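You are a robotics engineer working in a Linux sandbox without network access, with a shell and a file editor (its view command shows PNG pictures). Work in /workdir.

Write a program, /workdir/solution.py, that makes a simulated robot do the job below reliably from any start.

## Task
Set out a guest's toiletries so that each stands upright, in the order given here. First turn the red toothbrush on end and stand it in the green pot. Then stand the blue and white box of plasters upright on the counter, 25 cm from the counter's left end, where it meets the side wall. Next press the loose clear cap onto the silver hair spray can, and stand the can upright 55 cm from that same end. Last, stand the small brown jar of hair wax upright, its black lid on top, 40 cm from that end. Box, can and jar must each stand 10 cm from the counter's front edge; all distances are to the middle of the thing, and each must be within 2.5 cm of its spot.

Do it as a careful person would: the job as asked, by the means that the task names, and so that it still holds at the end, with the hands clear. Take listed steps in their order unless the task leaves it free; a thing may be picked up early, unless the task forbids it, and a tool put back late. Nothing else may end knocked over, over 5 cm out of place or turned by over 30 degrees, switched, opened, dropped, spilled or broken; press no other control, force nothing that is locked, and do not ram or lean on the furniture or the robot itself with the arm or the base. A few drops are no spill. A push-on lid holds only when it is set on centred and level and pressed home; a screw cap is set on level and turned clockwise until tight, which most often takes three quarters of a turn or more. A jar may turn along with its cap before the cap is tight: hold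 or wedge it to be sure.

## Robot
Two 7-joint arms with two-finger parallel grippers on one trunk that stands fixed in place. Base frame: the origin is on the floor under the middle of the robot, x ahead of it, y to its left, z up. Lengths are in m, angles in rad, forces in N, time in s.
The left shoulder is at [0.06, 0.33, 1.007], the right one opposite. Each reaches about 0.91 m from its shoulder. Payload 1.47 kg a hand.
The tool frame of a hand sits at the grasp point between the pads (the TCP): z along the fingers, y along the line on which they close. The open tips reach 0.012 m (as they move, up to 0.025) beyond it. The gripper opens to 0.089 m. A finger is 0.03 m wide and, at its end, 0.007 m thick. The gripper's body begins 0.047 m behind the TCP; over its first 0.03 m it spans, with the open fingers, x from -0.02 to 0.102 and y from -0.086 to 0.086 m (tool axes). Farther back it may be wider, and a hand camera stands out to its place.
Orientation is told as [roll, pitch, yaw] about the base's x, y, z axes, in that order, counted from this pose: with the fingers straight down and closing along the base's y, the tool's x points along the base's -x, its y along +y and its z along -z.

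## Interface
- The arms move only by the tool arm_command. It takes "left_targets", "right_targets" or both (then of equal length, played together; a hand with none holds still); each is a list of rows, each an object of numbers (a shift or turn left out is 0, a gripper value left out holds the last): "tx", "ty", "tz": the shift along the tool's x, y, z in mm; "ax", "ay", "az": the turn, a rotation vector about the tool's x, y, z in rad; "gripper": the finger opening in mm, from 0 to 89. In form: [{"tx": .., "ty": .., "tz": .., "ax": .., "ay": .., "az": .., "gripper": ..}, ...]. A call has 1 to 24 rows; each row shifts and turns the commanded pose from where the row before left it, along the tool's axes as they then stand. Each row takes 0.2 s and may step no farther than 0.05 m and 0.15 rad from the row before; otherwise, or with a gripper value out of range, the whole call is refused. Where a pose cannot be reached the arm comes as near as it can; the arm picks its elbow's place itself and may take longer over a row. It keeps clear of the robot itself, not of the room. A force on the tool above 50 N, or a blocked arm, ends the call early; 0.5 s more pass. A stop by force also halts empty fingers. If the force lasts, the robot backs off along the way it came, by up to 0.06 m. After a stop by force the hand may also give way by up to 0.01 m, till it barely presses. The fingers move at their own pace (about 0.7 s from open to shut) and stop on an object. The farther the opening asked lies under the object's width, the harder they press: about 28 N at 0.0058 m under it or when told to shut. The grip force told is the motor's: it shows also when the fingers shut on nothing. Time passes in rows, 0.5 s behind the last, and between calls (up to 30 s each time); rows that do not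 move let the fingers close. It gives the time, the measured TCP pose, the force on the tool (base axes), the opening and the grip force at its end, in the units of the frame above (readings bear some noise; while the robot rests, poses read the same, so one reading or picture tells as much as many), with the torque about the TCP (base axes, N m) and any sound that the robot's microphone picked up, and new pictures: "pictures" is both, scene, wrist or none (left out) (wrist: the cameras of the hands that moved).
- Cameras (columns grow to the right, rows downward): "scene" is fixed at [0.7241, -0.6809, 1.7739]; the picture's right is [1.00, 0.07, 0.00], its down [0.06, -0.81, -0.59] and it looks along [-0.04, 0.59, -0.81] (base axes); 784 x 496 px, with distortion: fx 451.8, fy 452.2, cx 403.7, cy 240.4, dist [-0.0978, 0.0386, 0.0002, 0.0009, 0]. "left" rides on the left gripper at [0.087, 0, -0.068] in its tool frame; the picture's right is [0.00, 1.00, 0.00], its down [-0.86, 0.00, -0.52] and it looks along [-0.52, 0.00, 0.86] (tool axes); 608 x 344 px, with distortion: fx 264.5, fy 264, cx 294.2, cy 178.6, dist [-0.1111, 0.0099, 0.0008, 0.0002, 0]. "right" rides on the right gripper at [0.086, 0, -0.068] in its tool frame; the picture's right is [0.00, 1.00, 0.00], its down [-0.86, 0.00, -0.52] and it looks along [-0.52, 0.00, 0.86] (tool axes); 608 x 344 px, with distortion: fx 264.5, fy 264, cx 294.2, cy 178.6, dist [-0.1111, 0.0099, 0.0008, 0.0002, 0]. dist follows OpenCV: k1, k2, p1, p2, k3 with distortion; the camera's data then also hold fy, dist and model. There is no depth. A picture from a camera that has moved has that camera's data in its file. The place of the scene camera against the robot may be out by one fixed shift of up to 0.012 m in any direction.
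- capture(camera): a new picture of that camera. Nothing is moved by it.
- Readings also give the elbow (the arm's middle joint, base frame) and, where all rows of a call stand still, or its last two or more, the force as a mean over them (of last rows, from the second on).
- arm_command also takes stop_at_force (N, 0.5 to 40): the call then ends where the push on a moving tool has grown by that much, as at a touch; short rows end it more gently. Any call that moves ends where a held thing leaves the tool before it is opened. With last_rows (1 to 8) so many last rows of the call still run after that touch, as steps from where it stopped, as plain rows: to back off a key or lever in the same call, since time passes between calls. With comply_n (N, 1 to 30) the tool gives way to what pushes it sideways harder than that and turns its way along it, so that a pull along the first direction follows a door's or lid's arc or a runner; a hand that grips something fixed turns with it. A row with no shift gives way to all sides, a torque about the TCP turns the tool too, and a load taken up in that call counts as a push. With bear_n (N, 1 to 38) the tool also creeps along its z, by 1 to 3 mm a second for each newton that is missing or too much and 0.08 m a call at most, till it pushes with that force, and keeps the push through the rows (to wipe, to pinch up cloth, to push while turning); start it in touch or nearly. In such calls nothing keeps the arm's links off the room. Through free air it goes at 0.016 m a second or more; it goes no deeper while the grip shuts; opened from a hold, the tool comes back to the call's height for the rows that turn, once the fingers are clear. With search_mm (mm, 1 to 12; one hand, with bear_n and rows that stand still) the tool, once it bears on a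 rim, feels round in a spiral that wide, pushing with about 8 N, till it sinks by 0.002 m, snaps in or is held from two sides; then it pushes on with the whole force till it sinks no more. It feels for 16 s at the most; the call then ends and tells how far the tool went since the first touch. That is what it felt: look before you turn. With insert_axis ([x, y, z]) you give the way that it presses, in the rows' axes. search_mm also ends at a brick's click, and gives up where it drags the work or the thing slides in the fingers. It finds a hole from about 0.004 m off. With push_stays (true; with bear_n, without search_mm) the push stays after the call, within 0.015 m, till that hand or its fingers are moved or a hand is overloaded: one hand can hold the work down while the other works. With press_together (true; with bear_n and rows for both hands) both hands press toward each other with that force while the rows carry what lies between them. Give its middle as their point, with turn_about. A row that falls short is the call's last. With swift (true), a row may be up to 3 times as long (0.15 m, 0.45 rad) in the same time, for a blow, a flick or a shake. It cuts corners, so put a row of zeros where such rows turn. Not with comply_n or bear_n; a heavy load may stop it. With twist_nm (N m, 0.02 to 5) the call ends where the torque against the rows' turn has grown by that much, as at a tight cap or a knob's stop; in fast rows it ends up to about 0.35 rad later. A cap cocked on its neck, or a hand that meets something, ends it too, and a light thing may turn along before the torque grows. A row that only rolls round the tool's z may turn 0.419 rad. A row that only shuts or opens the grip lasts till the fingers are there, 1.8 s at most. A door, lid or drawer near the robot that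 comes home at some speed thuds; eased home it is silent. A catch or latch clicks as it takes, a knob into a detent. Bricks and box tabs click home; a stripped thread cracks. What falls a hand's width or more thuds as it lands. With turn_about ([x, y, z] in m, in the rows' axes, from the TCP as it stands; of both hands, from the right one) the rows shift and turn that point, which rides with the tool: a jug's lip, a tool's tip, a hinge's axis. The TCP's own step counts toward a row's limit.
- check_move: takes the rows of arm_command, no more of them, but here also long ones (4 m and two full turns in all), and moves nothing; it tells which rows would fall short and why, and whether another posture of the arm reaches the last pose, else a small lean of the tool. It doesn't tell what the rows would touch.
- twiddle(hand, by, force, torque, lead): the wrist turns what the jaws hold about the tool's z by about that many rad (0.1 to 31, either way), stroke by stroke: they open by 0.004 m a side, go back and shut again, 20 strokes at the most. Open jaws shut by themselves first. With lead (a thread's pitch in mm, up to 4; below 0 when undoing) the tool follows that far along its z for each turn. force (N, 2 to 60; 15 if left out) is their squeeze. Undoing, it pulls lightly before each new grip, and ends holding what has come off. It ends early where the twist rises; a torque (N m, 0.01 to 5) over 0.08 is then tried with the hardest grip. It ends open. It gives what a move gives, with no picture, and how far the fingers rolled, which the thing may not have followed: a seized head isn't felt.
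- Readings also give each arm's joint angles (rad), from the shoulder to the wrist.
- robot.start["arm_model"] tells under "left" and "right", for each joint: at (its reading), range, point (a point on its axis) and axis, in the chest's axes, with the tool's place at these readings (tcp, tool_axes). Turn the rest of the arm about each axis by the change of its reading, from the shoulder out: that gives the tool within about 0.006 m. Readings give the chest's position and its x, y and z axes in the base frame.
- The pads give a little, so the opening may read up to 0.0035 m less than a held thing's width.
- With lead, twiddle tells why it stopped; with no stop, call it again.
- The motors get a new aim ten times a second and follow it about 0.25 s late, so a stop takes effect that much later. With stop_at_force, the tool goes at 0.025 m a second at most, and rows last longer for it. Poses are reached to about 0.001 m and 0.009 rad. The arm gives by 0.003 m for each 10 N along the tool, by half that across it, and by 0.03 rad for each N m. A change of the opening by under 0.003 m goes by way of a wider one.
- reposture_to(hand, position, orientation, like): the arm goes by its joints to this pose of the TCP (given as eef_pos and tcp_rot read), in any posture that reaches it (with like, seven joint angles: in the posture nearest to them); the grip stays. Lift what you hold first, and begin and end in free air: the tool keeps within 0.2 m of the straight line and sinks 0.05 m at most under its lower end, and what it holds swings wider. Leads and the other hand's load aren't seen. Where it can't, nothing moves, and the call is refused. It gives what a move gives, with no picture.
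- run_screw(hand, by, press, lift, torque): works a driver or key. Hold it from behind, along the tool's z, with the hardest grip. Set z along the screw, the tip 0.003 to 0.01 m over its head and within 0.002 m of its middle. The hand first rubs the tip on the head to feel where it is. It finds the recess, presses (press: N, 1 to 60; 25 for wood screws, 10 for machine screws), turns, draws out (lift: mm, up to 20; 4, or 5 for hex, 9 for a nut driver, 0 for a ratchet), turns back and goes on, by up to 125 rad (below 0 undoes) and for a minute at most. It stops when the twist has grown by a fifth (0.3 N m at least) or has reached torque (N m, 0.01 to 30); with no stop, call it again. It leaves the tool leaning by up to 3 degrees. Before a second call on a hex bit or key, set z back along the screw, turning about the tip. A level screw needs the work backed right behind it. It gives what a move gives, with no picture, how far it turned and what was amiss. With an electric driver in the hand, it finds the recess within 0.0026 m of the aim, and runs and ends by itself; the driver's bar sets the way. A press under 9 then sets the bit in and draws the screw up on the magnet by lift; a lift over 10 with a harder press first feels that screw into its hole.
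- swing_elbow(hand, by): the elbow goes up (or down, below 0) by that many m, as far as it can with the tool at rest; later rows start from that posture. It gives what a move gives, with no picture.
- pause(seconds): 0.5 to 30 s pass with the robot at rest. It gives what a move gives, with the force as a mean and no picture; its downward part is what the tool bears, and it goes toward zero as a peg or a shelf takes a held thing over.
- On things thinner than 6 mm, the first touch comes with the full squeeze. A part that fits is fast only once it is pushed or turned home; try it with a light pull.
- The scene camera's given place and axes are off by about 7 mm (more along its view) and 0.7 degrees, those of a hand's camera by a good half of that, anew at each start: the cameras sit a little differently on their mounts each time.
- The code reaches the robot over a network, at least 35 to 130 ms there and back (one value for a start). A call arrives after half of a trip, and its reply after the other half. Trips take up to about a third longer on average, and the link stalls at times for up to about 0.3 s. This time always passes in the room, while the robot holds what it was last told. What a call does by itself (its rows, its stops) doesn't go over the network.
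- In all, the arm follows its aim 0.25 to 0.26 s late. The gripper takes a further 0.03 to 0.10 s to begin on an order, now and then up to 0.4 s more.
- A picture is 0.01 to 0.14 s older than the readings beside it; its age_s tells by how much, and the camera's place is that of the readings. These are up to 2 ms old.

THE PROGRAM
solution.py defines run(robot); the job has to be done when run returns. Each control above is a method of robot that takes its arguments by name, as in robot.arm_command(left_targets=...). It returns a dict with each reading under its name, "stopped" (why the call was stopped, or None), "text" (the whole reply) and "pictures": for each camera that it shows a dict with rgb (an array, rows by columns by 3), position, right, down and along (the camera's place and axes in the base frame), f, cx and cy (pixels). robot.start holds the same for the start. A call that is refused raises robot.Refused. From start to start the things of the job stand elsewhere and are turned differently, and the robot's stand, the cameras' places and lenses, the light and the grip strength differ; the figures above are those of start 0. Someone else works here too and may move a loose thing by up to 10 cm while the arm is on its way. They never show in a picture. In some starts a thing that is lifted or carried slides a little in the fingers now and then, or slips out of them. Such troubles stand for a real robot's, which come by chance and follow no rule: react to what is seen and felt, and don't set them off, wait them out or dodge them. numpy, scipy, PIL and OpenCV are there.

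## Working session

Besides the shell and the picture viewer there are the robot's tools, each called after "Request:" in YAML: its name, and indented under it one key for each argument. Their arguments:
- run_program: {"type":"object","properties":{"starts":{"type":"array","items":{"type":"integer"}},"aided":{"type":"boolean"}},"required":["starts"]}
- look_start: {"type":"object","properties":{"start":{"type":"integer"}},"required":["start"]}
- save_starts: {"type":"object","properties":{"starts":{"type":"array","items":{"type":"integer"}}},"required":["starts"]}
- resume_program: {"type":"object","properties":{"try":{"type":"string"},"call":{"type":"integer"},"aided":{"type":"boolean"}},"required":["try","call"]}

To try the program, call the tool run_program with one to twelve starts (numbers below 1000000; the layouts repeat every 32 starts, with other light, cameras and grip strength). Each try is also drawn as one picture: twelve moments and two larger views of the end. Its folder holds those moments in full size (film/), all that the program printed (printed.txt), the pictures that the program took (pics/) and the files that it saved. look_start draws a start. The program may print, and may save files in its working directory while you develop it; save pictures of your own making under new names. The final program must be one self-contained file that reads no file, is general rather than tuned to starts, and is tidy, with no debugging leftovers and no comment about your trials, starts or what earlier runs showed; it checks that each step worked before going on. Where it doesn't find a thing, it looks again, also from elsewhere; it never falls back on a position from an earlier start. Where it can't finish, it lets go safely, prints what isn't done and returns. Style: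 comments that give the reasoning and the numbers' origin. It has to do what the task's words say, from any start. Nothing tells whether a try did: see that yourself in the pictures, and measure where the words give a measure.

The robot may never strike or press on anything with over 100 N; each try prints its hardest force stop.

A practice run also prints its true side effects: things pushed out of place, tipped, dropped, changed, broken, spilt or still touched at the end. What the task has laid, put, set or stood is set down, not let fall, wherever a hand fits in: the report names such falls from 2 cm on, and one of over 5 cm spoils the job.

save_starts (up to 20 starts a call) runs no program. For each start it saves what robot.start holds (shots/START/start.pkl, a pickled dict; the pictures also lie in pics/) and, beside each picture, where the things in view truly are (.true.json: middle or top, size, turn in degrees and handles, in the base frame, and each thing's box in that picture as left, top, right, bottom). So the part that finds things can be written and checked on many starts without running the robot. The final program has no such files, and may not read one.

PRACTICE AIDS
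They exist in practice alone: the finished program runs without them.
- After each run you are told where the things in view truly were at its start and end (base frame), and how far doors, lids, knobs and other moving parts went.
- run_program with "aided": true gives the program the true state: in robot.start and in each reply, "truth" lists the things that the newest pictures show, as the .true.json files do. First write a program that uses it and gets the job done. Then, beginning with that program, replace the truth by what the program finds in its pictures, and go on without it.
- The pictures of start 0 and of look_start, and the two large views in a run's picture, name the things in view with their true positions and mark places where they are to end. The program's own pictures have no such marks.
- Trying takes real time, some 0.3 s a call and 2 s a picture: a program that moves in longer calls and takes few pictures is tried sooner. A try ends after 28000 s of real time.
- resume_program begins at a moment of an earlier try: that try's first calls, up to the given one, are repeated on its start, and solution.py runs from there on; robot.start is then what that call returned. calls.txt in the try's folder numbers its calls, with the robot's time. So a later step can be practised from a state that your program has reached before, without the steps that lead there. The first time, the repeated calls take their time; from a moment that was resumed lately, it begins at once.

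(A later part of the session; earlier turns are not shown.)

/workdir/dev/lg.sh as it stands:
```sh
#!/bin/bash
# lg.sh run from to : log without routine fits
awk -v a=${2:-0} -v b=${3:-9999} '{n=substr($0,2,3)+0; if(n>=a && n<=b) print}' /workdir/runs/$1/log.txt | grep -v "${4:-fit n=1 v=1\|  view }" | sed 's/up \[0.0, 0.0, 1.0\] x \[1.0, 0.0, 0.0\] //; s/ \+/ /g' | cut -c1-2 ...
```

Request:
run_program:
  starts: [0,1,2,3,6,7,8,9,10,11,12,13]
  aided: true

```text
start 0: the program ran to its end; ended at 277 s after 148 calls; force stops 0; side effects: none; picture: runs/016_start0/film.png
truly, at the start (base frame, m): toothbrush middle [0.555, -0.188, 0.824], turned -165.0 degrees; toothbrush pot top [0.521, -0.435, 0.822], turned 84.0 degrees; box of plasters middle [0.568, 0.338, 0.868], turned -40.0 degrees; short counter top [0.815, 0.17, 0.816], turned -90.0 degrees; hair spray can middle [0.645, -0.111, 0.91], turned -167.0 degrees; hair wax tin middle [0.63, 0.08, 0.85], turned -90.0 degrees; spray button middle [0.645, -0.111, 1.013], slid to -0.0 (shut 0.0, open 0.003); wax tin lid middle [0.63, 0.08, 0.88], turned -90.0 degrees; hair spray cap middle [0.63, 0.18, 0.846], turned -90.0 degrees
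truly, at the end (base frame, m): toothbrush middle [0.519, -0.461, 0.916], turned -89.0 degrees; toothbrush pot top [0.521, -0.435, 0.822], turned 84.0 degrees; box of plasters middle [0.529, 0.236, 0.868], turned -90.0 degrees; short counter top [0.815, 0.17, 0.816], turned -90.0 degrees; hair spray can middle [0.53, -0.068, 0.91], turned -167.0 degrees; hair wax tin middle [0.53, 0.078, 0.85], turned -93.0 degrees; spray button middle [0.53, -0.068, 1.013], slid to -0.0 (shut 0.0, open 0.003); hair spray cap middle [0.53, -0.068, 0.997], turned 139.0 degrees; wax tin lid middle [0.53, 0.078, 0.88], turned -93.0 degrees; toothbrush pot middle [0.521, -0.435, 0.866], turned 84.0 degrees; nail brush middle [0.78, 0.08, 0.833], turned -5.0 degrees; sponge middle [0.78, -0.03, 0.832]
truly, parts that move: spray button slides from 0 (shut) to 3 (open) mm: -0 at the start, -0 to -0 on the way, -0 at the end; left cupboard door turns from 0 (shut) to 95 (open) degrees: 0 at the start, 0 to 0 on the way, 0 at the end; top towel drawer slides from 0 (shut) to 400 (open) mm: 0 at the start, 0 to 0 on the way, 0 at the end; second towel drawer slides from 0 (shut) to 400 (open) mm: 0 at the start, 0 to 0 on the way, 0 at the end; soap pump slides from 0 (shut) to 15 (open) mm: -0 at the start, -0 to -0 on the way, -0 at the end
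forced ('cap', 'top', 0, 0)
Starting anew, as the cap slipped out of the fingers.
Starting anew, as the box has moved.
Starting anew, as the box has moved.
Done: the toothbrush stands in the pot, and box, capped can and jar stand on their spots.
['missing cap']

start 1: the program ran to its end; ended at 164 s after 85 calls; force stops 0; side effects: hair spray/cap tipped; picture: runs/016_start1/film.png
truly, at the start (base frame, m): toothbrush middle [0.47, -0.477, 0.824], turned 96.0 degrees; toothbrush pot top [0.525, -0.303, 0.822], turned 18.0 degrees; box of plasters middle [0.409, 0.427, 0.868], turned -40.0 degrees; short counter top [0.765, 0.17, 0.816], turned -90.0 degrees; hair spray can middle [0.552, -0.012, 0.91], turned -64.0 degrees; hair wax tin middle [0.58, 0.08, 0.85], turned -90.0 degrees; spray button middle [0.552, -0.012, 1.013], slid to -0.0 (shut 0.0, open 0.003); wax tin lid middle [0.58, 0.08, 0.88], turned -90.0 degrees; toothbrush pot middle [0.525, -0.303, 0.866], turned 18.0 degrees; hair spray cap middle [0.58, 0.18, 0.846], turned -90.0 degrees
truly, at the end (base frame, m): toothbrush middle [0.524, -0.277, 0.916], turned 92.0 degrees; box of plasters middle [0.482, 0.231, 0.868], turned -90.0 degrees; short counter top [0.765, 0.17, 0.816], turned -90.0 degrees; hair spray can middle [0.552, -0.012, 0.91], turned -64.0 degrees; hair wax tin middle [0.581, 0.079, 0.85], turned -90.0 degrees; toothbrush pot middle [0.525, -0.303, 0.866], turned 18.0 degrees; spray button middle [0.552, -0.012, 1.013], slid to -0.0 (shut 0.0, open 0.003); hair spray cap middle [0.544, 0.132, 0.842], turned -141.0 degrees; wax tin lid middle [0.581, 0.079, 0.88], turned -90.0 degrees
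truly, parts that move: spray button slides from 0 (shut) to 3 (open) mm: -0 at the start, -0 to -0 on the way, -0 at the end; left cupboard door turns from 0 (shut) to 95 (open) degrees: 0 at the start, 0 to 0 on the way, 0 at the end; top towel drawer slides from 0 (shut) to 400 (open) mm: 0 at the start, 0 to 0 on the way, 0 at the end; second towel drawer slides from 0 (shut) to 400 (open) mm: 0 at the start, 0 to 0 on the way, 0 at the end
forced ('cap', 'frac', 0.8, 0)
Starting anew, as the cap slipped out of the fingers.
Starting anew, as neither hand can bring the cap to its place.
Starting anew, as neither hand can bring the cap to its place.
Starting anew, as neither hand can bring the cap to its place.
Starting anew, as neither hand can bring the cap to its place.
Starting anew, as neither hand can bring the cap to its place.
Starting anew, as neither hand can bring the cap to its place.
Starting anew, as neither hand can bring the cap to its place.
Starting anew, as neither hand can bring the cap to its place.
Starting anew, as neither hand can bring the cap to its place.
Stopped: too many attempts to press the cap onto the can. Not done: press the cap onto the can; stand the can on its spot; stand the jar on its spot.
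['missing cap', 'make way cap', 'make way cap', 'make way cap', 'make way cap', 'make way cap', 'make way cap', 'make way cap', 'make way cap', 'make way cap']

start 2: the program ran to its end; ended at 171 s after 88 calls; force stops 0; side effects: hair spray/cap tipped; picture: runs/016_start2/film.png
truly, at the start (base frame, m): toothbrush middle [0.51, -0.4, 0.824], turned -159.0 degrees; toothbrush pot top [0.508, -0.21, 0.822], turned 59.0 degrees; box of plasters middle [0.524, 0.403, 0.868], turned -40.0 degrees; short counter top [0.765, 0.22, 0.816], turned -90.0 degrees; hair spray can middle [0.396, 0.011, 0.91], turned 91.0 degrees; hair wax tin middle [0.58, 0.13, 0.85], turned -90.0 degrees; spray button middle [0.396, 0.011, 1.013], slid to -0.0 (shut 0.0, open 0.003); toothbrush pot middle [0.508, -0.21, 0.866], turned 59.0 degrees; wax tin lid middle [0.58, 0.13, 0.88], turned -90.0 degrees; hair spray cap middle [0.58, 0.23, 0.846], turned -90.0 degrees
truly, at the end (base frame, m): toothbrush middle [0.507, -0.184, 0.916], turned 88.0 degrees; box of plasters middle [0.48, 0.284, 0.868], turned -90.0 degrees; short counter top [0.765, 0.22, 0.816], turned -90.0 degrees; hair spray can middle [0.396, 0.011, 0.91], turned 91.0 degrees; hair wax tin middle [0.58, 0.13, 0.85], turned -90.0 degrees; spray button middle [0.396, 0.011, 1.013], slid to -0.0 (shut 0.0, open 0.003); wax tin lid middle [0.58, 0.13, 0.88], turned -90.0 degrees; toothbrush pot middle [0.508, -0.21, 0.866], turned 59.0 degrees
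truly, parts that move: spray button slides from 0 (shut) to 3 (open) mm: -0 at the start, -0 to -0 on the way, -0 at the end; left cupboard door turns from 0 (shut) to 95 (open) degrees: 0 at the start, 0 to 0 on the way, 0 at the end; top towel drawer slides from 0 (shut) to 400 (open) mm: 0 at the start, 0 to 0 on the way, 0 at the end; second towel drawer slides from 0 (shut) to 400 (open) mm: 0 at the start, 0 to 0 on the way, 0 at the end
forced ('cap', 'frac', 0.6, 0)
Starting anew, as the cap slipped out of the fingers.
Starting anew, as neither hand can bring the cap to its place.
Starting anew, as neither hand can bring the cap to its place.
Starting anew, as neither hand can bring the cap to its place.
Starting anew, as neither hand can bring the cap to its place.
Starting anew, as neither hand can bring the cap to its place.
Starting anew, as neither hand can bring the cap to its place.
Starting anew, as neither hand can bring the cap to its place.
Starting anew, as neither hand can bring the cap to its place.
Starting anew, as neither hand can bring the cap to its place.
Stopped: too many attempts to press the cap onto the can. Not done: press the cap onto the can; stand the can on its spot; stand the jar on its spot.
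['missing cap', 'make way cap', 'make way cap', 'make way cap', 'make way cap', 'make way cap', 'make way cap', 'make way cap', 'make way cap', 'make way cap']

start 3: the program ran to its end; ended at 74 s after 34 calls; force stops 0; side effects: toothbrush was dropped, not set down; picture: runs/016_start3/film.png
truly, at the start (base frame, m): toothbrush middle [0.521, -0.362, 0.824], turned -90.0 degrees; toothbrush pot top [0.432, -0.2, 0.822], turned 109.0 degrees; box of plasters middle [0.561, 0.476, 0.868], turned -40.0 degrees; short counter top [0.765, 0.22, 0.816], turned -90.0 degrees; hair spray can middle [0.503, 0.109, 0.91], turned 73.0 degrees; hair wax tin middle [0.58, 0.13, 0.85], turned -90.0 degrees; spray button middle [0.503, 0.109, 1.013], slid to -0.0 (shut 0.0, open 0.003); toothbrush pot middle [0.432, -0.2, 0.866], turned 109.0 degrees; wax tin lid middle [0.58, 0.13, 0.88], turned -90.0 degrees; hair spray cap middle [0.58, 0.23, 0.846], turned -90.0 degrees
truly, at the end (base frame, m): toothbrush middle [0.467, -0.276, 0.824], turned 156.0 degrees; toothbrush pot top [0.432, -0.2, 0.822], turned 109.0 degrees; box of plasters middle [0.561, 0.476, 0.868], turned -40.0 degrees; short counter top [0.765, 0.22, 0.816], turned -90.0 degrees; hair spray can middle [0.503, 0.109, 0.91], turned 73.0 degrees; hair wax tin middle [0.58, 0.13, 0.85], turned -90.0 degrees; spray button middle [0.503, 0.109, 1.013], slid to -0.0 (shut 0.0, open 0.003); toothbrush pot middle [0.432, -0.2, 0.866], turned 109.0 degrees; wax tin lid middle [0.58, 0.13, 0.88], turned -90.0 degrees; hair spray cap middle [0.58, 0.23, 0.846], turned -90.0 degrees
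truly, parts that move: spray button slides from 0 (shut) to 3 (open) mm: -0 at the start, -0 to -0 on the way, -0 at the end; drain stopper slides from 0 (shut) to 11 (open) mm: -0 at the start, -0 to -0 on the way, -0 at the end; left cupboard door turns from 0 (shut) to 95 (open) degrees: 0 at the start, 0 to 0 on the way, 0 at the end
forced ('brush', 'frac', 0.8, 0)
Starting anew, as the brush slipped out of the fingers.
Starting anew, as neither hand can bring the brush to its place.
Starting anew, as neither hand can bring the brush to its place.
Starting anew, as neither hand can bring the brush to its place.
Starting anew, as neither hand can bring the brush to its place.
Starting anew, as neither hand can bring the brush to its place.
Starting anew, as neither hand can bring the brush to its place.
Starting anew, as neither hand can bring the brush to its place.
Starting anew, as neither hand can bring the brush to its place.
Starting anew, as neither hand can bring the brush to its place.
Stopped: too many attempts to stand the toothbrush in the pot. Not done: stand the toothbrush in the pot; stand the box on its spot; press the cap onto the can; stand the can on its spot; stand the jar on its spot.
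['missing brush', 'make way brush', 'make way brush', 'make way brush', 'make way brush', 'make way brush', 'make way brush', 'make way brush', 'make way brush', 'make way brush']

start 6: the program ran to its end; ended at 209 s after 117 calls; force stops 0; side effects: none; picture: runs/016_start6/film.png
truly, at the start (base frame, m): toothbrush middle [0.386, -0.061, 0.824], turned 63.0 degrees; toothbrush pot top [0.525, -0.042, 0.822], turned 68.0 degrees; box of plasters middle [0.475, 0.381, 0.868], turned -40.0 degrees; short counter top [0.715, 0.27, 0.816], turned -90.0 degrees; hair spray can middle [0.537, 0.052, 0.91], turned 179.0 degrees; hair wax tin middle [0.53, 0.18, 0.85], turned -90.0 degrees; spray button middle [0.537, 0.052, 1.013], slid to -0.0 (shut 0.0, open 0.003); wax tin lid middle [0.53, 0.18, 0.88], turned -90.0 degrees; hair spray cap middle [0.53, 0.28, 0.846], turned -90.0 degrees; toothbrush pot middle [0.525, -0.042, 0.866], turned 68.0 degrees
truly, at the end (base frame, m): toothbrush middle [0.534, -0.018, 0.916], turned 79.0 degrees; toothbrush pot top [0.525, -0.042, 0.822], turned 68.0 degrees; box of plasters middle [0.432, 0.33, 0.868], turned -90.0 degrees; short counter top [0.715, 0.27, 0.816], turned -90.0 degrees; hair spray can middle [0.431, 0.027, 0.91], turned 179.0 degrees; hair wax tin middle [0.432, 0.178, 0.85], turned -90.0 degrees; spray button middle [0.431, 0.027, 1.013], slid to -0.0 (shut 0.0, open 0.003); hair spray cap middle [0.431, 0.027, 0.997], turned -88.0 degrees; wax tin lid middle [0.432, 0.178, 0.88], turned -90.0 degrees; toothbrush pot middle [0.525, -0.042, 0.866], turned 68.0 degrees; nail brush middle [0.68, 0.18, 0.833], turned -5.0 degrees; sponge middle [0.68, 0.07, 0.832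]
truly, parts that move: spray button slides from 0 (shut) to 3 (open) mm: -0 at the start, -0 to -0 on the way, -0 at the end; top towel drawer slides from 0 (shut) to 400 (open) mm: 0 at the start, 0 to 0 on the way, 0 at the end; left cupboard door turns from 0 (shut) to 95 (open) degrees: 0 at the start, 0 to 0 on the way, 0 at the end; soap pump slides from 0 (shut) to 15 (open) mm: -0 at the start, -0 to -0 on the way, -0 at the end; second towel drawer slides from 0 (shut) to 400 (open) mm: 0 at the start, 0 to 0 on the way, 0 at the end
forced ('brush', 'top', 0, 0)
Starting anew, as the brush slipped out of the fingers.
Done: the toothbrush stands in the pot, and box, capped can and jar stand on their spots.
['missing brush']

start 7: the program ran to its end; ended at 250 s after 124 calls; force stops 0; side effects: plaster box tipped; plaster box was dropped, not set down; box of plasters was let fall 9 cm into its place; picture: runs/016_start7/film.png
truly, at the start (base frame, m): toothbrush middle [0.518, -0.35, 0.824], turned -113.0 degrees; toothbrush pot top [0.647, -0.33, 0.822], turned -77.0 degrees; box of plasters middle [0.568, 0.36, 0.868], turned -40.0 degrees; short counter top [0.815, 0.17, 0.816], turned -90.0 degrees; hair spray can middle [0.464, -0.047, 0.91], turned 118.0 degrees; hair wax tin middle [0.63, 0.08, 0.85], turned -90.0 degrees; spray button middle [0.464, -0.047, 1.013], slid to -0.0 (shut 0.0, open 0.003); wax tin lid middle [0.63, 0.08, 0.88], turned -90.0 degrees
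truly, at the end (base frame, m): toothbrush middle [0.67, -0.343, 0.916], turned -26.0 degrees; toothbrush pot top [0.647, -0.33, 0.822], turned -77.0 degrees; box of plasters middle [0.533, 0.234, 0.868], turned 45.0 degrees; short counter top [0.815, 0.17, 0.816], turned -90.0 degrees; hair spray can middle [0.464, -0.047, 0.91], turned 118.0 degrees; hair wax tin middle [0.63, 0.08, 0.85], turned -90.0 degrees; spray button middle [0.464, -0.047, 1.013], slid to -0.0 (shut 0.0, open 0.003); wax tin lid middle [0.63, 0.08, 0.88], turned -90.0 degrees; sponge middle [0.78, -0.03, 0.832]; hair spray cap middle [0.63, 0.18, 0.846], turned -90.0 degrees; nail brush middle [0.78, 0.08, 0.833], turned -5.0 degrees; toothbrush pot middle [0.647, -0.33, 0.866], turned -77.0 degrees
truly, parts that move: spray button slides from 0 (shut) to 3 (open) mm: -0 at the start, -0 to -0 on the way, -0 at the end; soap pump slides from 0 (shut) to 15 (open) mm: -0 at the start, -0 to -0 on the way, -0 at the end; drain stopper slides from 0 (shut) to 11 (open) mm: -0 at the start, -0 to -0 on the way, -0 at the end; top towel drawer slides from 0 (shut) to 400 (open) mm: 0 at the start, 0 to 0 on the way, 0 at the end; second towel drawer slides from 0 (shut) to 400 (open) mm: 0 at the start, 0 to 0 on the way, 0 at the end
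forced ('box', 'tip', 0.05, 0.7)
Starting anew, as the box slipped out of the fingers.
Starting anew, as the box has moved.
Starting anew, as the box has moved.
Stopped: cannot find the box. Not done: stand the box on its spot; press the cap onto the can; stand the can on its spot; stand the jar on its spot.
['missing box', 'missing box']

start 8: the program ran to its end; ended at 303 s after 192 calls; force stops 0; side effects: none; picture: runs/016_start8/film.png
truly, at the start (base frame, m): toothbrush middle [0.448, -0.154, 0.824], turned 24.0 degrees; toothbrush pot top [0.543, -0.419, 0.822], turned 127.0 degrees; box of plasters middle [0.542, 0.31, 0.868], turned -40.0 degrees; short counter top [0.765, 0.17, 0.816], turned -90.0 degrees; hair spray can middle [0.41, 0.073, 0.91], turned 25.0 degrees; hair wax tin middle [0.58, 0.08, 0.85], turned -90.0 degrees; spray button middle [0.41, 0.073, 1.013], slid to -0.0 (shut 0.0, open 0.003); wax tin lid middle [0.58, 0.08, 0.88], turned -90.0 degrees; hair spray cap middle [0.58, 0.18, 0.846], turned -90.0 degrees
truly, at the end (base frame, m): toothbrush middle [0.563, -0.403, 0.916], turned 45.0 degrees; box of plasters middle [0.418, 0.301, 0.868], turned -90.0 degrees; short counter top [0.765, 0.17, 0.816], turned -90.0 degrees; hair spray can middle [0.41, 0.073, 0.91], turned 25.0 degrees; hair wax tin middle [0.58, 0.08, 0.85], turned -90.0 degrees; spray button middle [0.41, 0.073, 1.013], slid to -0.0 (shut 0.0, open 0.003); hair spray cap middle [0.58, 0.18, 0.846], turned -90.0 degrees; wax tin lid middle [0.58, 0.08, 0.88], turned -90.0 degrees; top towel drawer middle [0.593, 0.194, 0.657], slid to 0.0 (shut 0.0, open 0.4); face cloth middle [0.765, 0.278, 0.82]; nail brush middle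 [0.73, 0.08, 0.833], turned -5.0 degrees; toothbrush pot middle [0.543, -0.419, 0.866], turned 127.0 degrees
truly, parts that move: spray button slides from 0 (shut) to 3 (open) mm: -0 at the start, -0 to -0 on the way, -0 at the end; top towel drawer slides from 0 (shut) to 400 (open) mm: 0 at the start, 0 to 0 on the way, 0 at the end; left cupboard door turns from 0 (shut) to 95 (open) degrees: 0 at the start, 0 to 0 on the way, 0 at the end
Starting anew, as the box did not come down on its place.
Starting anew, as the box did not come down on its place.
Starting anew, as the box did not come down on its place.
Starting anew, as the box did not come down on its place.
Starting anew, as the box did not come down on its place.
Starting anew, as the box did not come down on its place.
Starting anew, as the box did not come down on its place.
Starting anew, as the box did not come down on its place.
Starting anew, as the box did not come down on its place.
Starting anew, as the box did not come down on its place.
Stopped: too many attempts to stand the box on its spot. Not done: stand the box on its spot; press the cap onto the can; stand the can on its spot; stand the jar on its spot.

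start 9: the program ran to its end; ended at 363 s after 193 calls; force stops 0; side effects: none; picture: runs/016_start9/film.png
truly, at the start (base frame, m): toothbrush middle [0.498, -0.327, 0.824], turned -74.0 degrees; toothbrush pot top [0.613, -0.361, 0.822], turned -141.0 degrees; box of plasters middle [0.482, 0.391, 0.868], turned -40.0 degrees; short counter top [0.815, 0.17, 0.816], turned -90.0 degrees; hair spray can middle [0.606, -0.11, 0.91], turned -179.0 degrees; hair wax tin middle [0.63, 0.08, 0.85], turned -90.0 degrees; spray button middle [0.606, -0.11, 1.013], slid to -0.0 (shut 0.0, open 0.003); toothbrush pot middle [0.613, -0.361, 0.866], turned -141.0 degrees
truly, at the end (base frame, m): toothbrush middle [0.626, -0.383, 0.916], turned -61.0 degrees; toothbrush pot top [0.613, -0.361, 0.822], turned -141.0 degrees; box of plasters middle [0.531, 0.237, 0.868], turned -90.0 degrees; short counter top [0.815, 0.17, 0.816], turned -90.0 degrees; hair spray can middle [0.532, -0.068, 0.91], turned 115.0 degrees; hair wax tin middle [0.532, 0.084, 0.85], turned -90.0 degrees; spray button middle [0.532, -0.068, 1.013], slid to -0.0 (shut 0.0, open 0.003); hair spray cap middle [0.532, -0.068, 0.997], turned 69.0 degrees; wax tin lid middle [0.532, 0.084, 0.88], turned -90.0 degrees; nail brush middle [0.78, 0.08, 0.833], turned -5.0 degrees; sponge middle [0.78, -0.03, 0.832]; toothbrush pot middle [0.613, -0.361, 0.866], turned -141.0 degrees
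truly, parts that move: spray button slides from 0 (shut) to 3 (open) mm: -0 at the start, -0 to -0 on the way, -0 at the end; left cupboard door turns from 0 (shut) to 95 (open) degrees: 0 at the start, 0 to 0 on the way, 0 at the end; soap pump slides from 0 (shut) to 15 (open) mm: -0 at the start, -0 to -0 on the way, -0 at the end; top towel drawer slides from 0 (shut) to 400 (open) mm: 0 at the start, 0 to 0 on the way, 0 at the end; second towel drawer slides from 0 (shut) to 400 (open) mm: 0 at the start, 0 to 0 on the way, 0 at the end; spray bottle trigger turns from 0 (shut) to 20 (open) degrees: -0 at the start, -0 to -0 on the way, -0 at the end
forced ('capped', 'tip', 0.03, 0.4)
Starting anew, as the capped slipped out of the fingers.
Done: the toothbrush stands in the pot, and box, capped can and jar stand on their spots.
['missing capped']

start 10: the program ran to its end; ended at 200 s after 96 calls; force stops 0; side effects: hair spray/cap tipped; picture: runs/016_start10/film.png
truly, at the start (base frame, m): toothbrush middle [0.421, -0.072, 0.824], turned 91.0 degrees; toothbrush pot top [0.556, -0.305, 0.822], turned -171.0 degrees; box of plasters middle [0.454, 0.41, 0.868], turned -40.0 degrees; short counter top [0.765, 0.27, 0.816], turned -90.0 degrees; hair spray can middle [0.621, -0.022, 0.91], turned 98.0 degrees; hair wax tin middle [0.58, 0.18, 0.85], turned -90.0 degrees; wax tin lid middle [0.58, 0.18, 0.88], turned -90.0 degrees; spray button middle [0.621, -0.022, 1.013], slid to -0.0 (shut 0.0, open 0.003); hair spray cap middle [0.58, 0.28, 0.846], turned -90.0 degrees
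truly, at the end (base frame, m): toothbrush middle [0.558, -0.279, 0.915], turned 88.0 degrees; toothbrush pot top [0.556, -0.305, 0.822], turned -171.0 degrees; box of plasters middle [0.478, 0.335, 0.868], turned -90.0 degrees; short counter top [0.765, 0.27, 0.816], turned -90.0 degrees; hair spray can middle [0.621, -0.022, 0.91], turned 98.0 degrees; hair wax tin middle [0.58, 0.18, 0.85], turned -90.0 degrees; wax tin lid middle [0.58, 0.18, 0.88], turned -90.0 degrees; toothbrush pot middle [0.556, -0.305, 0.866], turned -171.0 degrees; spray button middle [0.621, -0.022, 1.013], slid to -0.0 (shut 0.0, open 0.003); nail brush middle [0.73, 0.18, 0.833], turned -5.0 degrees; sponge middle [0.73, 0.07, 0.832]; face cloth middle [0.765, 0.378, 0.82]
truly, parts that move: spray button slides from 0 (shut) to 3 (open) mm: -0 at the start, -0 to -0 on the way, -0 at the end; top towel drawer slides from 0 (shut) to 400 (open) mm: 0 at the start, 0 to 0 on the way, 0 at the end; left cupboard door turns from 0 (shut) to 95 (open) degrees: 0 at the start, 0 to 0 on the way, 0 at the end; second towel drawer slides from 0 (shut) to 400 (open) mm: 0 at the start, 0 to 0 on the way, 0 at the end; soap pump slides from 0 (shut) to 15 (open) mm: -0 at the start, -0 to -0 on the way, -0 at the end
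forced ('cap', 'tip', 0.05, 1.2)
Starting anew, as the cap slipped out of the fingers.
Stopped: cannot find the cap. Not done: press the cap onto the can; stand the can on its spot; stand the jar on its spot.
['missing cap', 'unbend']

start 11: the program ran to its end; ended at 539 s after 307 calls; force stops 0; side effects: hair spray/cap was dropped, not set down; picture: runs/016_start11/film.png
truly, at the start (base frame, m): toothbrush middle [0.583, -0.316, 0.824], turned 121.0 degrees; toothbrush pot top [0.54, -0.142, 0.822], turned 129.0 degrees; box of plasters middle [0.481, 0.218, 0.868], turned -40.0 degrees; short counter top [0.765, 0.27, 0.816], turned -90.0 degrees; hair spray can middle [0.49, 0.115, 0.91], turned 143.0 degrees; hair wax tin middle [0.58, 0.18, 0.85], turned -90.0 degrees; spray button middle [0.49, 0.115, 1.013], slid to -0.0 (shut 0.0, open 0.003); toothbrush pot middle [0.54, -0.142, 0.866], turned 129.0 degrees; wax tin lid middle [0.58, 0.18, 0.88], turned -90.0 degrees; hair spray cap middle [0.58, 0.28, 0.846], turned -90.0 degrees
truly, at the end (base frame, m): toothbrush middle [0.54, -0.117, 0.916], turned 91.0 degrees; toothbrush pot top [0.54, -0.142, 0.822], turned 129.0 degrees; box of plasters middle [0.479, 0.336, 0.868], turned -90.0 degrees; short counter top [0.765, 0.27, 0.816], turned -90.0 degrees; hair spray can middle [0.489, 0.114, 0.91], turned 143.0 degrees; hair wax tin middle [0.609, 0.341, 0.85], turned -90.0 degrees; hair spray cap middle [0.46, 0.463, 0.846], turned -149.0 degrees; wax tin lid middle [0.609, 0.341, 0.88], turned -90.0 degrees; face cloth middle [0.765, 0.378, 0.82]; top towel drawer middle [0.593, 0.294, 0.657], slid to 0.0 (shut 0.0, open 0.4); spray button middle [0.489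, 0.114, 1.013], slid to -0.0 (shut 0.0, open 0.003); nail brush middle [0.73, 0.18, 0.833], turned -5.0 degrees
truly, parts that move: spray button slides from 0 (shut) to 3 (open) mm: -0 at the start, -0 to -0 on the way, -0 at the end; drain stopper slides from 0 (shut) to 11 (open) mm: -0 at the start, -0 to -0 on the way, -0 at the end; soap pump slides from 0 (shut) to 15 (open) mm: -0 at the start, -0 to -0 on the way, -0 at the end; left cupboard door turns from 0 (shut) to 95 (open) degrees: 0 at the start, 0 to 0 on the way, 0 at the end; top towel drawer slides from 0 (shut) to 400 (open) mm: 0 at the start, 0 to 0 on the way, 0 at the end; second towel drawer slides from 0 (shut) to 400 (open) mm: 0 at the start, 0 to 0 on the way, 0 at the end; spray bottle trigger turns from 0 (shut) to 20 (open) degrees: -0 at the start, -0 to -0 on the way, -0 at the end; light switch turns from -7 (shut) to 7 (open) degrees: 7 at the start, 7 to 7 on the way, 7 at the end
Starting anew, as the brush has moved.
forced ('cap', 'frac', 0.9, 0)
Starting anew, as the cap slipped out of the fingers.
Starting anew, as the left arm was stopped: stopped in row 2 (left hand): the arm was blocked.
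Starting anew, as no way to carry the cap.
Starting anew, as no way to carry the cap.
Starting anew, as no way to carry the cap.
Starting anew, as the capped is not where it was.
Starting anew, as the cap is not where it was.
Starting anew, as the cap has moved.
Stopped: too many attempts to press the cap onto the can. Not done: press the cap onto the can; stand the can on its spot; stand the jar on its spot.
['missing cap', 'missing cap', 'make way cap', 'missing cap', 'missing capped', 'make way cap', 'missing cap']

start 12: the program ran to its end; ended at 408 s after 206 calls; force stops 0; side effects: none; picture: runs/016_start12/film.png
truly, at the start (base frame, m): toothbrush middle [0.498, -0.113, 0.824], turned 94.0 degrees; toothbrush pot top [0.636, -0.237, 0.822], turned -62.0 degrees; box of plasters middle [0.651, 0.391, 0.868], turned -40.0 degrees; short counter top [0.815, 0.27, 0.816], turned -90.0 degrees; hair spray can middle [0.54, 0.025, 0.91], turned 93.0 degrees; hair wax tin middle [0.63, 0.18, 0.85], turned -90.0 degrees; spray button middle [0.54, 0.025, 1.013], slid to -0.0 (shut 0.0, open 0.003)
truly, at the end (base frame, m): toothbrush middle [0.694, -0.181, 0.827], turned 6.0 degrees; toothbrush pot top [0.636, -0.237, 0.822], turned -62.0 degrees; box of plasters middle [0.651, 0.391, 0.868], turned -40.0 degrees; short counter top [0.815, 0.27, 0.816], turned -90.0 degrees; hair spray can middle [0.54, 0.025, 0.91], turned 93.0 degrees; hair wax tin middle [0.63, 0.18, 0.85], turned -90.0 degrees; spray button middle [0.54, 0.025, 1.013], slid to -0.0 (shut 0.0, open 0.003)
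truly, parts that move: spray button slides from 0 (shut) to 3 (open) mm: -0 at the start, -0 to -0 on the way, -0 at the end; left cupboard door turns from 0 (shut) to 95 (open) degrees: 0 at the start, 0 to 0 on the way, 0 at the end; top towel drawer slides from 0 (shut) to 400 (open) mm: 0 at the start, 0 to 0 on the way, 0 at the end
forced ('brush', 'frac', 0.6, 0)
Starting anew, as the brush slipped out of the fingers.
Starting anew, as the fingers missed the brush.
Starting anew, as the fingers missed the brush.
Starting anew, as the fingers missed the brush.
Starting anew, as the fingers missed the brush.
Starting anew, as the fingers missed the brush.
Starting anew, as the fingers missed the brush.
Starting anew, as the brush slipped out of the fingers.
Starting anew, as neither hand can bring the brush to its place.
Starting anew, as neither hand can bring the brush to its place.
Stopped: too many attempts to stand the toothbrush in the pot. Not done: stand the toothbrush in the pot; stand the box on its spot; press the cap onto the can; stand the can on its spot; stand the jar on its spot.
['missing brush', 'missing brush', 'missing brush', 'missing brush', 'missing brush', 'missing brush', 'missing brush', 'missing brush', 'make way brush', 'make way brush']

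start 13: the program ran to its end; ended at 282 s after 148 calls; force stops 0; side effects: plaster box was dropped, not set down; box of plasters was let fall 12 cm into its place; picture: runs/016_start13/film.png
truly, at the start (base frame, m): toothbrush middle [0.438, -0.424, 0.824], turned 96.0 degrees; toothbrush pot top [0.607, -0.209, 0.822], turned -28.0 degrees; box of plasters middle [0.565, 0.319, 0.868], turned -40.0 degrees; short counter top [0.765, 0.22, 0.816], turned -90.0 degrees; hair spray can middle [0.446, 0.07, 0.91], turned -54.0 degrees; hair wax tin middle [0.58, 0.13, 0.85], turned -90.0 degrees; spray button middle [0.446, 0.07, 1.013], slid to -0.0 (shut 0.0, open 0.003); wax tin lid middle [0.58, 0.13, 0.88], turned -90.0 degrees; hair spray cap middle [0.58, 0.23, 0.846], turned -90.0 degrees; toothbrush pot middle [0.607, -0.209, 0.866], turned -28.0 degrees
truly, at the end (base frame, m): toothbrush middle [0.614, -0.184, 0.916], turned 80.0 degrees; toothbrush pot top [0.607, -0.209, 0.822], turned -28.0 degrees; box of plasters middle [0.482, 0.286, 0.868], turned -45.0 degrees; short counter top [0.765, 0.22, 0.816], turned -90.0 degrees; hair spray can middle [0.478, -0.016, 0.91], turned -54.0 degrees; hair wax tin middle [0.48, 0.135, 0.85], turned -90.0 degrees; spray button middle [0.478, -0.016, 1.013], slid to -0.0 (shut 0.0, open 0.003); hair spray cap middle [0.478, -0.016, 0.997], turned 15.0 degrees; wax tin lid middle [0.48, 0.135, 0.88], turned -90.0 degrees; nail brush middle [0.73, 0.13, 0.833], turned -5.0 degrees; sponge middle [0.73, 0.02, 0.832]
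truly, parts that move: spray button slides from 0 (shut) to 3 (open) mm: -0 at the start, -0 to -0 on the way, -0 at the end; left cupboard door turns from 0 (shut) to 95 (open) degrees: 0 at the start, 0 to 0 on the way, 0 at the end; soap pump slides from 0 (shut) to 15 (open) mm: -0 at the start, -0 to -0 on the way, -0 at the end; top towel drawer slides from 0 (shut) to 400 (open) mm: 0 at the start, 0 to 0 on the way, 0 at the end; second towel drawer slides from 0 (shut) to 400 (open) mm: 0 at the start, 0 to 0 on the way, 0 at the end
forced ('box', 'tip', 0.08, 0.4)
Starting anew, as the box slipped out of the fingers.
Done: the toothbrush stands in the pot, and box, capped can and jar stand on their spots.
['missing box']
```

```bash
cd /workdir/dev; ./lg.sh 016_start8 40 100 | grep -v "fit n=.* \(can\|cap\|jar\|pot\) " | head -50
```

```text
[ 40 89.5] plan_pick left box [0.54, 0.31, 0.91, 2.45, -0.17, 0.0] 6.0s
[ 47 102.1] fit n=718 v=1 d=0.19 s=0.45 box [544.3, 308.2, 868.5] up [0.0, 0.0, 1.0] x [0.77, -0.64, 0.0] err [2.3, -1.8, 0.5] tilt 0 yaw -40.0
[ 49 107.3] feel 4 False short of aim [0.8, -1.3, -1.5] F [-0.7, 0.0, -0.6] gap 0.0561
[ 50 107.3] fit n=717 v=1 d=0.14 s=0.41 box [543.7, 308.2, 868.5] up [0.0, 0.0, 1.0] x [0.76, -0.65, 0.0] err [1.7, -1.8, 0.5] tilt 0 yaw -40.0
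[ 52 109.9] holding box 0.0244 err [2.0, -1.2, -0.5] tilt 0 yaw -40.0
[ 55 120.5] feel 6 False short of aim [0.1, -0.6, -0.8] F [0.8, -0.7, -1.3] gap 0.0244
[ 57 120.5] carried to [0.32, 0.23, 0.91, 1.57, -0.17, 0.0] 0.0244 2.3s box err [-0.5, -2.7, -0.3] tilt 0 yaw -90.0
[ 58 124.3] feel 2.5 False short of aim [0.0, -1.7, -0.7] F [0.4, -0.3, -1.2] gap 0.0244
[ 59 126.2] !! TROUBLE the box did not come down on its place
[ 59 126.2] feel 6 False short of aim [1.2, -2.3, -0.5] F [0.3, -0.4, 0.0] gap 0.0244
[ 61 126.2] carried to [0.32, 0.23, 0.91, 1.57, -0.17, 0.0] 0.0244 0.9s box err [-0.4, -2.4, -0.0] tilt 0 yaw -90.0
[ 62 130.4] feel 2.5 False short of aim [-0.2, -3.1, -0.3] F [0.4, 0.3, 0.3] gap 0.0243
[ 63 132.3] !! TROUBLE the box did not come down on its place
[ 64 135.5] feel 6 False short of aim [0.0, -2.6, -0.7] F [-0.8, -0.4, -0.3] gap 0.0243
[ 66 135.5] carried to [0.42, 0.3, 0.91, 1.57, -0.17, 0.0] 0.0243 0.7s box err [-0.5, -2.8, -0.2] tilt 0 yaw -90.0
[ 67 137.9] feel 2.5 True short of aim [0.5, -2.5, 30.0] F [0.2, 0.1, 0.0] gap 0.0243
[ 68 139.0] let go box [417.0, 298.3, 868.5] up [-0.0, 0.0, 1.0] x [0.01, -1.0, 0.0] err [0.0, -2.7, 0.5] tilt 0 yaw -90.0
[ 71 140.8] fit n=729 v=1 d=0.18 s=0.36 box [420.0, 297.0, 868.5] up [-0.0, 0.0, 1.0] x [0.07, -1.0, -0.0] err [3.0, -4.0, 0.5] tilt 0 yaw -90.0
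[ 71 140.8] plan_pick left box [0.42, 0.3, 0.91, 1.64, 0.0, 0.0] 1.9s
[ 78 148.8] fit n=729 v=1 d=0.19 s=0.39 box [417.5, 296.9, 868.5] up [-0.0, 0.0, 1.0] x [0.01, -1.0, -0.0] err [0.5, -4.1, 0.5] tilt 0 yaw -90.0
[ 80 154.0] feel 4 False short of aim [0.0, -2.7, -1.0] F [0.1, -0.5, -0.3] gap 0.0561
[ 81 154.0] fit n=729 v=1 d=0.14 s=0.34 box [416.4, 297.4, 868.5] up [-0.0, 0.0, 1.0] x [-0.03, -1.0, -0.0] err [-0.6, -3.6, 0.5] tilt 0 yaw -90.0
[ 83 156.6] holding box 0.0244 err [0.1, -4.1, -0.5] tilt 1 yaw -90.0
[ 85 161.3] feel 6 False short of aim [0.2, -2.9, -0.2] F [0.0, 0.0, -0.5] gap 0.0244
[ 87 161.3] carried to [0.32, 0.23, 0.91, 1.57, 0.0, 0.0] 0.0244 0.8s box err [-0.4, -4.1, -0.7] tilt 1 yaw -90.0
[ 88 165.0] feel 2.5 False short of aim [0.4, -2.6, -0.8] F [0.1, -0.1, -0.4] gap 0.0239
[ 89 166.8] !! TROUBLE the box did not come down on its place
[ 89 166.8] feel 6 False short of aim [0.7, -2.6, 0.1] F [0.3, 0.6, 0.1] gap 0.0239
[ 91 166.8] carried to [0.32, 0.23, 0.91, 1.57, 0.0, 0.0] 0.0239 0.8s box err [0.1, -3.7, -0.4] tilt 1 yaw -90.0
[ 92 171.0] feel 2.5 False short of aim [0.6, -2.4, -0.2] F [-0.1, -0.7, -0.2] gap 0.0239
[ 93 172.8] !! TROUBLE the box did not come down on its place
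[ 94 176.0] feel 6 False short of aim [0.4, -2.9, -0.9] F [0.2, 0.2, -0.8] gap 0.0239
[ 96 176.0] carried to [0.42, 0.3, 0.91, 1.57, 0.0, 0.0] 0.0239 0.7s box err [-0.1, -4.2, -0.4] tilt 0 yaw -90.0
[ 97 178.4] feel 2.5 True short of aim [0.5, -2.9, 29.7] F [0.6, -0.7, 0.1] gap 0.0239
[ 98 179.6] let go box [417.0, 297.9, 868.2] up [-0.0, 0.0, 1.0] x [-0.0, -1.0, -0.0] err [0.0, -4.1, 0.2] tilt 0 yaw -90.0
```

```bash
cd /workdir/dev; grep -n "TROUBLE" ../runs/016_start0/log.txt | cut -c1-120; n=$(grep -m1 "TROUBLE the box" ../runs/016_start0/log.txt | cut -c2-4); ./lg.sh 016_start0 $((n-6)) $((n+12)) zzz | grep "box\|view\|TROU\|plan" | tail -30
```

```text
120:[ 81  166.1] !! TROUBLE the cap slipped out of the fingers
184:[115  222.7] !! TROUBLE the box has moved
192:[119  229.5] !! TROUBLE the box has moved
[110 220.0] view left 38 [0.63, 0.08, 1.08, 6.81, 0.21, 0.0]
[111 220.0] view right 39 [0.36, -0.42, 1.21, -1.96, -0.45, 0.0]
[112 220.0] fit n=1 v=1 d=0.36 s=0.38 box [526.2, 237.3, 868.5] up [-0.0, -0.0, 1.0] x [0.01, -1.0, -0.0] err [-2.8, 1.3, 0.5] tilt 0 yaw -90.0
[113 222.7] view left 40 [0.63, 0.08, 0.93, 6.81, 0.21, 0.0]
[114 222.7] view right 41 [0.36, -0.42, 1.21, -1.96, -0.45, 0.0]
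[115 222.7] fit n=1 v=1 d=0.25 s=0.01 box [526.2, 238.3, 868.5] up [-0.0, -0.0, 1.0] x [-0.01, -1.0, -0.0] err [-2.8, 2.3, 0.5] tilt 0 yaw -90.0
[115 222.7] fit n=675 v=1 d=0.25 s=0.22 box [513.2, 217.9, 868.5] up [-0.0, -0.0, 1.0] x [0.89, -0.46, -0.0] err [-15.8, -18.1, 0.5] tilt 0 yaw -90.0
[115 222.7] !! TROUBLE the box has moved
[115 222.7] plan_pick left box [0.51, 0.22, 0.91, 5.8, 0.0, 0.0] 1.2s
[117 229.5] view left 42 [0.51, 0.22, 1.08, 5.8, 0.0, 0.0]
[118 229.5] view right 43 [0.36, -0.42, 1.21, -1.96, -0.45, 0.0]
[119 229.5] fit n=1 v=1 d=0.29 s=0.05 box [509.9, 221.7, 868.5] up [-0.0, -0.0, 1.0] x [0.9, -0.43, -0.0] err [-19.1, -14.3, 0.5] tilt 0 yaw -90.0
[119 229.5] fit n=617 v=1 d=0.29 s=0.34 box [527.7, 237.3, 868.5] up [-0.0, -0.0, 1.0] x [-0.0, -1.0, -0.0] err [-1.3, 1.3, 0.5] tilt 0 yaw -90.0
[119 229.5] !! TROUBLE the box has moved
[119 229.5] plan_pick left jar [0.63, 0.08, 0.88, 5.76, 0.21, 0.0] 1.1s
[121 234.7] view left 44 [0.63, 0.08, 1.08, 5.76, 0.21, 0.0]
[122 234.7] view right 45 [0.36, -0.42, 1.21, -1.96, -0.45, 0.0]
[123 234.7] fit n=1 v=1 d=0.39 s=0.34 box [527.2, 238.8, 868.5] up [-0.0, -0.0, 1.0] x [0.01, -1.0, -0.0] err [-1.8, 2.8, 0.5] tilt 0 yaw -90.0
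[124 237.4] view left 46 [0.63, 0.08, 0.93, 5.76, 0.21, 0.0]
[125 237.4] view right 47 [0.36, -0.42, 1.21, -1.96, -0.45, 0.0]
```

```bash
cd /workdir/dev; export OMP_NUM_THREADS=1 OPENBLAS_NUM_THREADS=1; ./lg.sh 016_start8 0 9 zzz | grep -v "fit n=" ; grep -H "  counter" ../runs/01[3-6]*/log.txt | sed 's/ \+/ /g' | awk '{print}' | cut -c9-120 | awk 'NR%2==0' | head -50; python lv.py 016_start8:0,1,2,3,4
```

```text
[ 0 0.0] view left 2 [0.39, 0.25, 1.17, 3.14, -0.0, 0.0]
[ 0 0.0] calib [85.8, 0.5, -70.3, 1.0] 0.55
[ 0 0.0] view right 2 [0.38, -0.08, 1.14, 3.14, -0.0, 0.0]
[ 0 0.0] calib [88.9, 0.0, -70.9, -3.0] 0.56
[ 0 0.0] counter [373.0, 480.0] -0.002 0.26 true [380.0, 480.0]
[ 2 7.7] view right 2 [0.47, -0.34, 1.16, 0.0, 0.5, 0.0]
[ 5 14.9] view left 3 [0.47, 0.04, 1.16, 0.0, 0.5, 0.0]
[ 7 17.6] view left 4 [0.47, 0.26, 1.16, 0.0, 0.5, 0.0]
[ 8 17.6] counter [216.7, 481.0] -0.001 0.12 true [380.0, 480.0]
[ 9 29.8] plan_pick right brush [0.48, -0.14, 0.84, 0.42, 0.0, 0.0] 1.9s
013_start41/log.txt:[ 8 18.3] counter [432.4, 483.0] -0.005 0.27 true [430.0, 480.0]
013_start42/log.txt:[ 8 17.7] counter [378.5, 583.0] 0.003 0.32 true [380.0, 580.0]
013_start45/log.txt:[ 8 17.9] counter [378.7, 530.0] 0.001 0.33 true [380.0, 530.0]
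013_start46/log.txt:[ 8 17.6] counter [326.6, 532.0] 0.004 0.31 true [330.0, 530.0]
013_start47/log.txt:[ 8 17.8] counter [385.3, 533.0] -0.008 0.28 true [380.0, 530.0]
013_start48/log.txt:[ 8 17.8] counter [330.8, 531.0] -0.002 0.22 true [330.0, 530.0]
014_start41/log.txt:[ 8 17.9] counter [432.4, 483.0] -0.005 0.27 true [430.0, 480.0]
014_start47/log.txt:[ 8 17.8] counter [385.3, 533.0] -0.008 0.28 true [380.0, 530.0]
014_start49/log.txt:[ 8 17.5] counter [379.0, 526.0] 0.001 0.18 true [380.0, 530.0]
014_start50/log.txt:[ 8 17.7] counter [431.8, 585.0] -0.003 0.3 true [430.0, 580.0]
014_start51/log.txt:[ 8 17.7] counter [382.5, 582.0] 0.0 0.19 true [380.0, 580.0]
014_start52/log.txt:[ 8 17.7] counter [380.8, 532.0] 0.0 0.17 true [380.0, 530.0]
014_start53/log.txt:[ 8 17.8] counter [380.8, 582.0] 0.0 0.3 true [380.0, 580.0]
014_start54/log.txt:[ 8 18.0] counter [329.0, 531.0] 0.0 0.3 true [330.0, 530.0]
014_start55/log.txt:[ 8 17.5] counter [281.8, 530.0] -0.003 0.29 true [280.0, 530.0]
014_start63/log.txt:[ 8 17.6] counter [383.5, 582.0] 0.0 0.24 true [380.0, 580.0]
015_start56/log.txt:[ 8 18.1] counter [379.2, 534.0] 0.001 0.36 true [380.0, 530.0]
015_start57/log.txt:[ 8 17.9] counter [330.2, 532.0] 0.001 0.36 true [330.0, 530.0]
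015_start58/log.txt:[ 8 18.4] counter [330.0, 482.0] -0.002 0.27 true [330.0, 480.0]
015_start59/log.txt:[ 8 17.6] counter [380.0, 483.0] 0.001 0.25 true [380.0, 480.0]
015_start60/log.txt:[ 8 18.1] counter [429.5, 481.0] 0.001 0.34 true [430.0, 480.0]
015_start61/log.txt:[ 8 17.9] counter [382.6, 534.0] -0.003 0.17 true [380.0, 530.0]
015_start62/log.txt:[ 8 18.1] counter [330.1, 533.0] -0.002 0.29 true [330.0, 530.0]
015_start64/log.txt:[ 8 18.2] counter [429.3, 482.0] 0.001 0.33 true [430.0, 480.0]
015_start65/log.txt:[ 8 18.4] counter [380.5, 480.0] 0.001 0.27 true [380.0, 480.0]
015_start66/log.txt:[ 8 18.3] counter [380.5, 533.0] 0.0 0.25 true [380.0, 530.0]
015_start67/log.txt:[ 8 17.9] counter [380.2, 531.0] 0.001 0.17 true [380.0, 530.0]
015_start68/log.txt:[ 8 18.2] counter [380.3, 580.0] -0.001 0.21 true [380.0, 580.0]
016_start0/log.txt:[ 8 17.4] counter [429.2, 483.0] -0.001 0.28 true [430.0, 480.0]
016_start1/log.txt:[ 8 17.6] counter [382.7, 482.0] -0.002 0.28 true [380.0, 480.0]
016_start10/log.txt:[ 8 17.3] counter [379.0, 579.0] 0.003 0.31 true [380.0, 580.0]
016_start11/log.txt:[ 8 17.8] counter [379.4, 582.0] 0.001 0.33 true [380.0, 580.0]
016_start12/log.txt:[ 8 17.9] counter [428.8, 582.0] 0.0 0.33 true [430.0, 580.0]
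016_start13/log.txt:[ 8 17.7] counter [381.8, 532.0] 0.0 0.28 true [380.0, 530.0]
016_start2/log.txt:[ 8 17.1] counter [380.9, 529.0] -0.004 0.22 true [380.0, 530.0]
016_start3/log.txt:[ 8 17.3] counter [384.7, 530.0] -0.006 0.14 true [380.0, 530.0]
016_start6/log.txt:[ 8 17.9] counter [330.8, 577.0] -0.001 0.29 true [330.0, 580.0]
016_start7/log.txt:[ 7 16.6] counter [433.4, 485.0] -0.006 0.27 true [430.0, 480.0]
016_start8/log.txt:[ 8 17.6] counter [216.7, 481.0] -0.001 0.12 true [380.0, 480.0]
016_start9/log.txt:[ 8 17.6] counter [429.8, 482.0] 0.002 0.27 true [430.0, 480.0]
```

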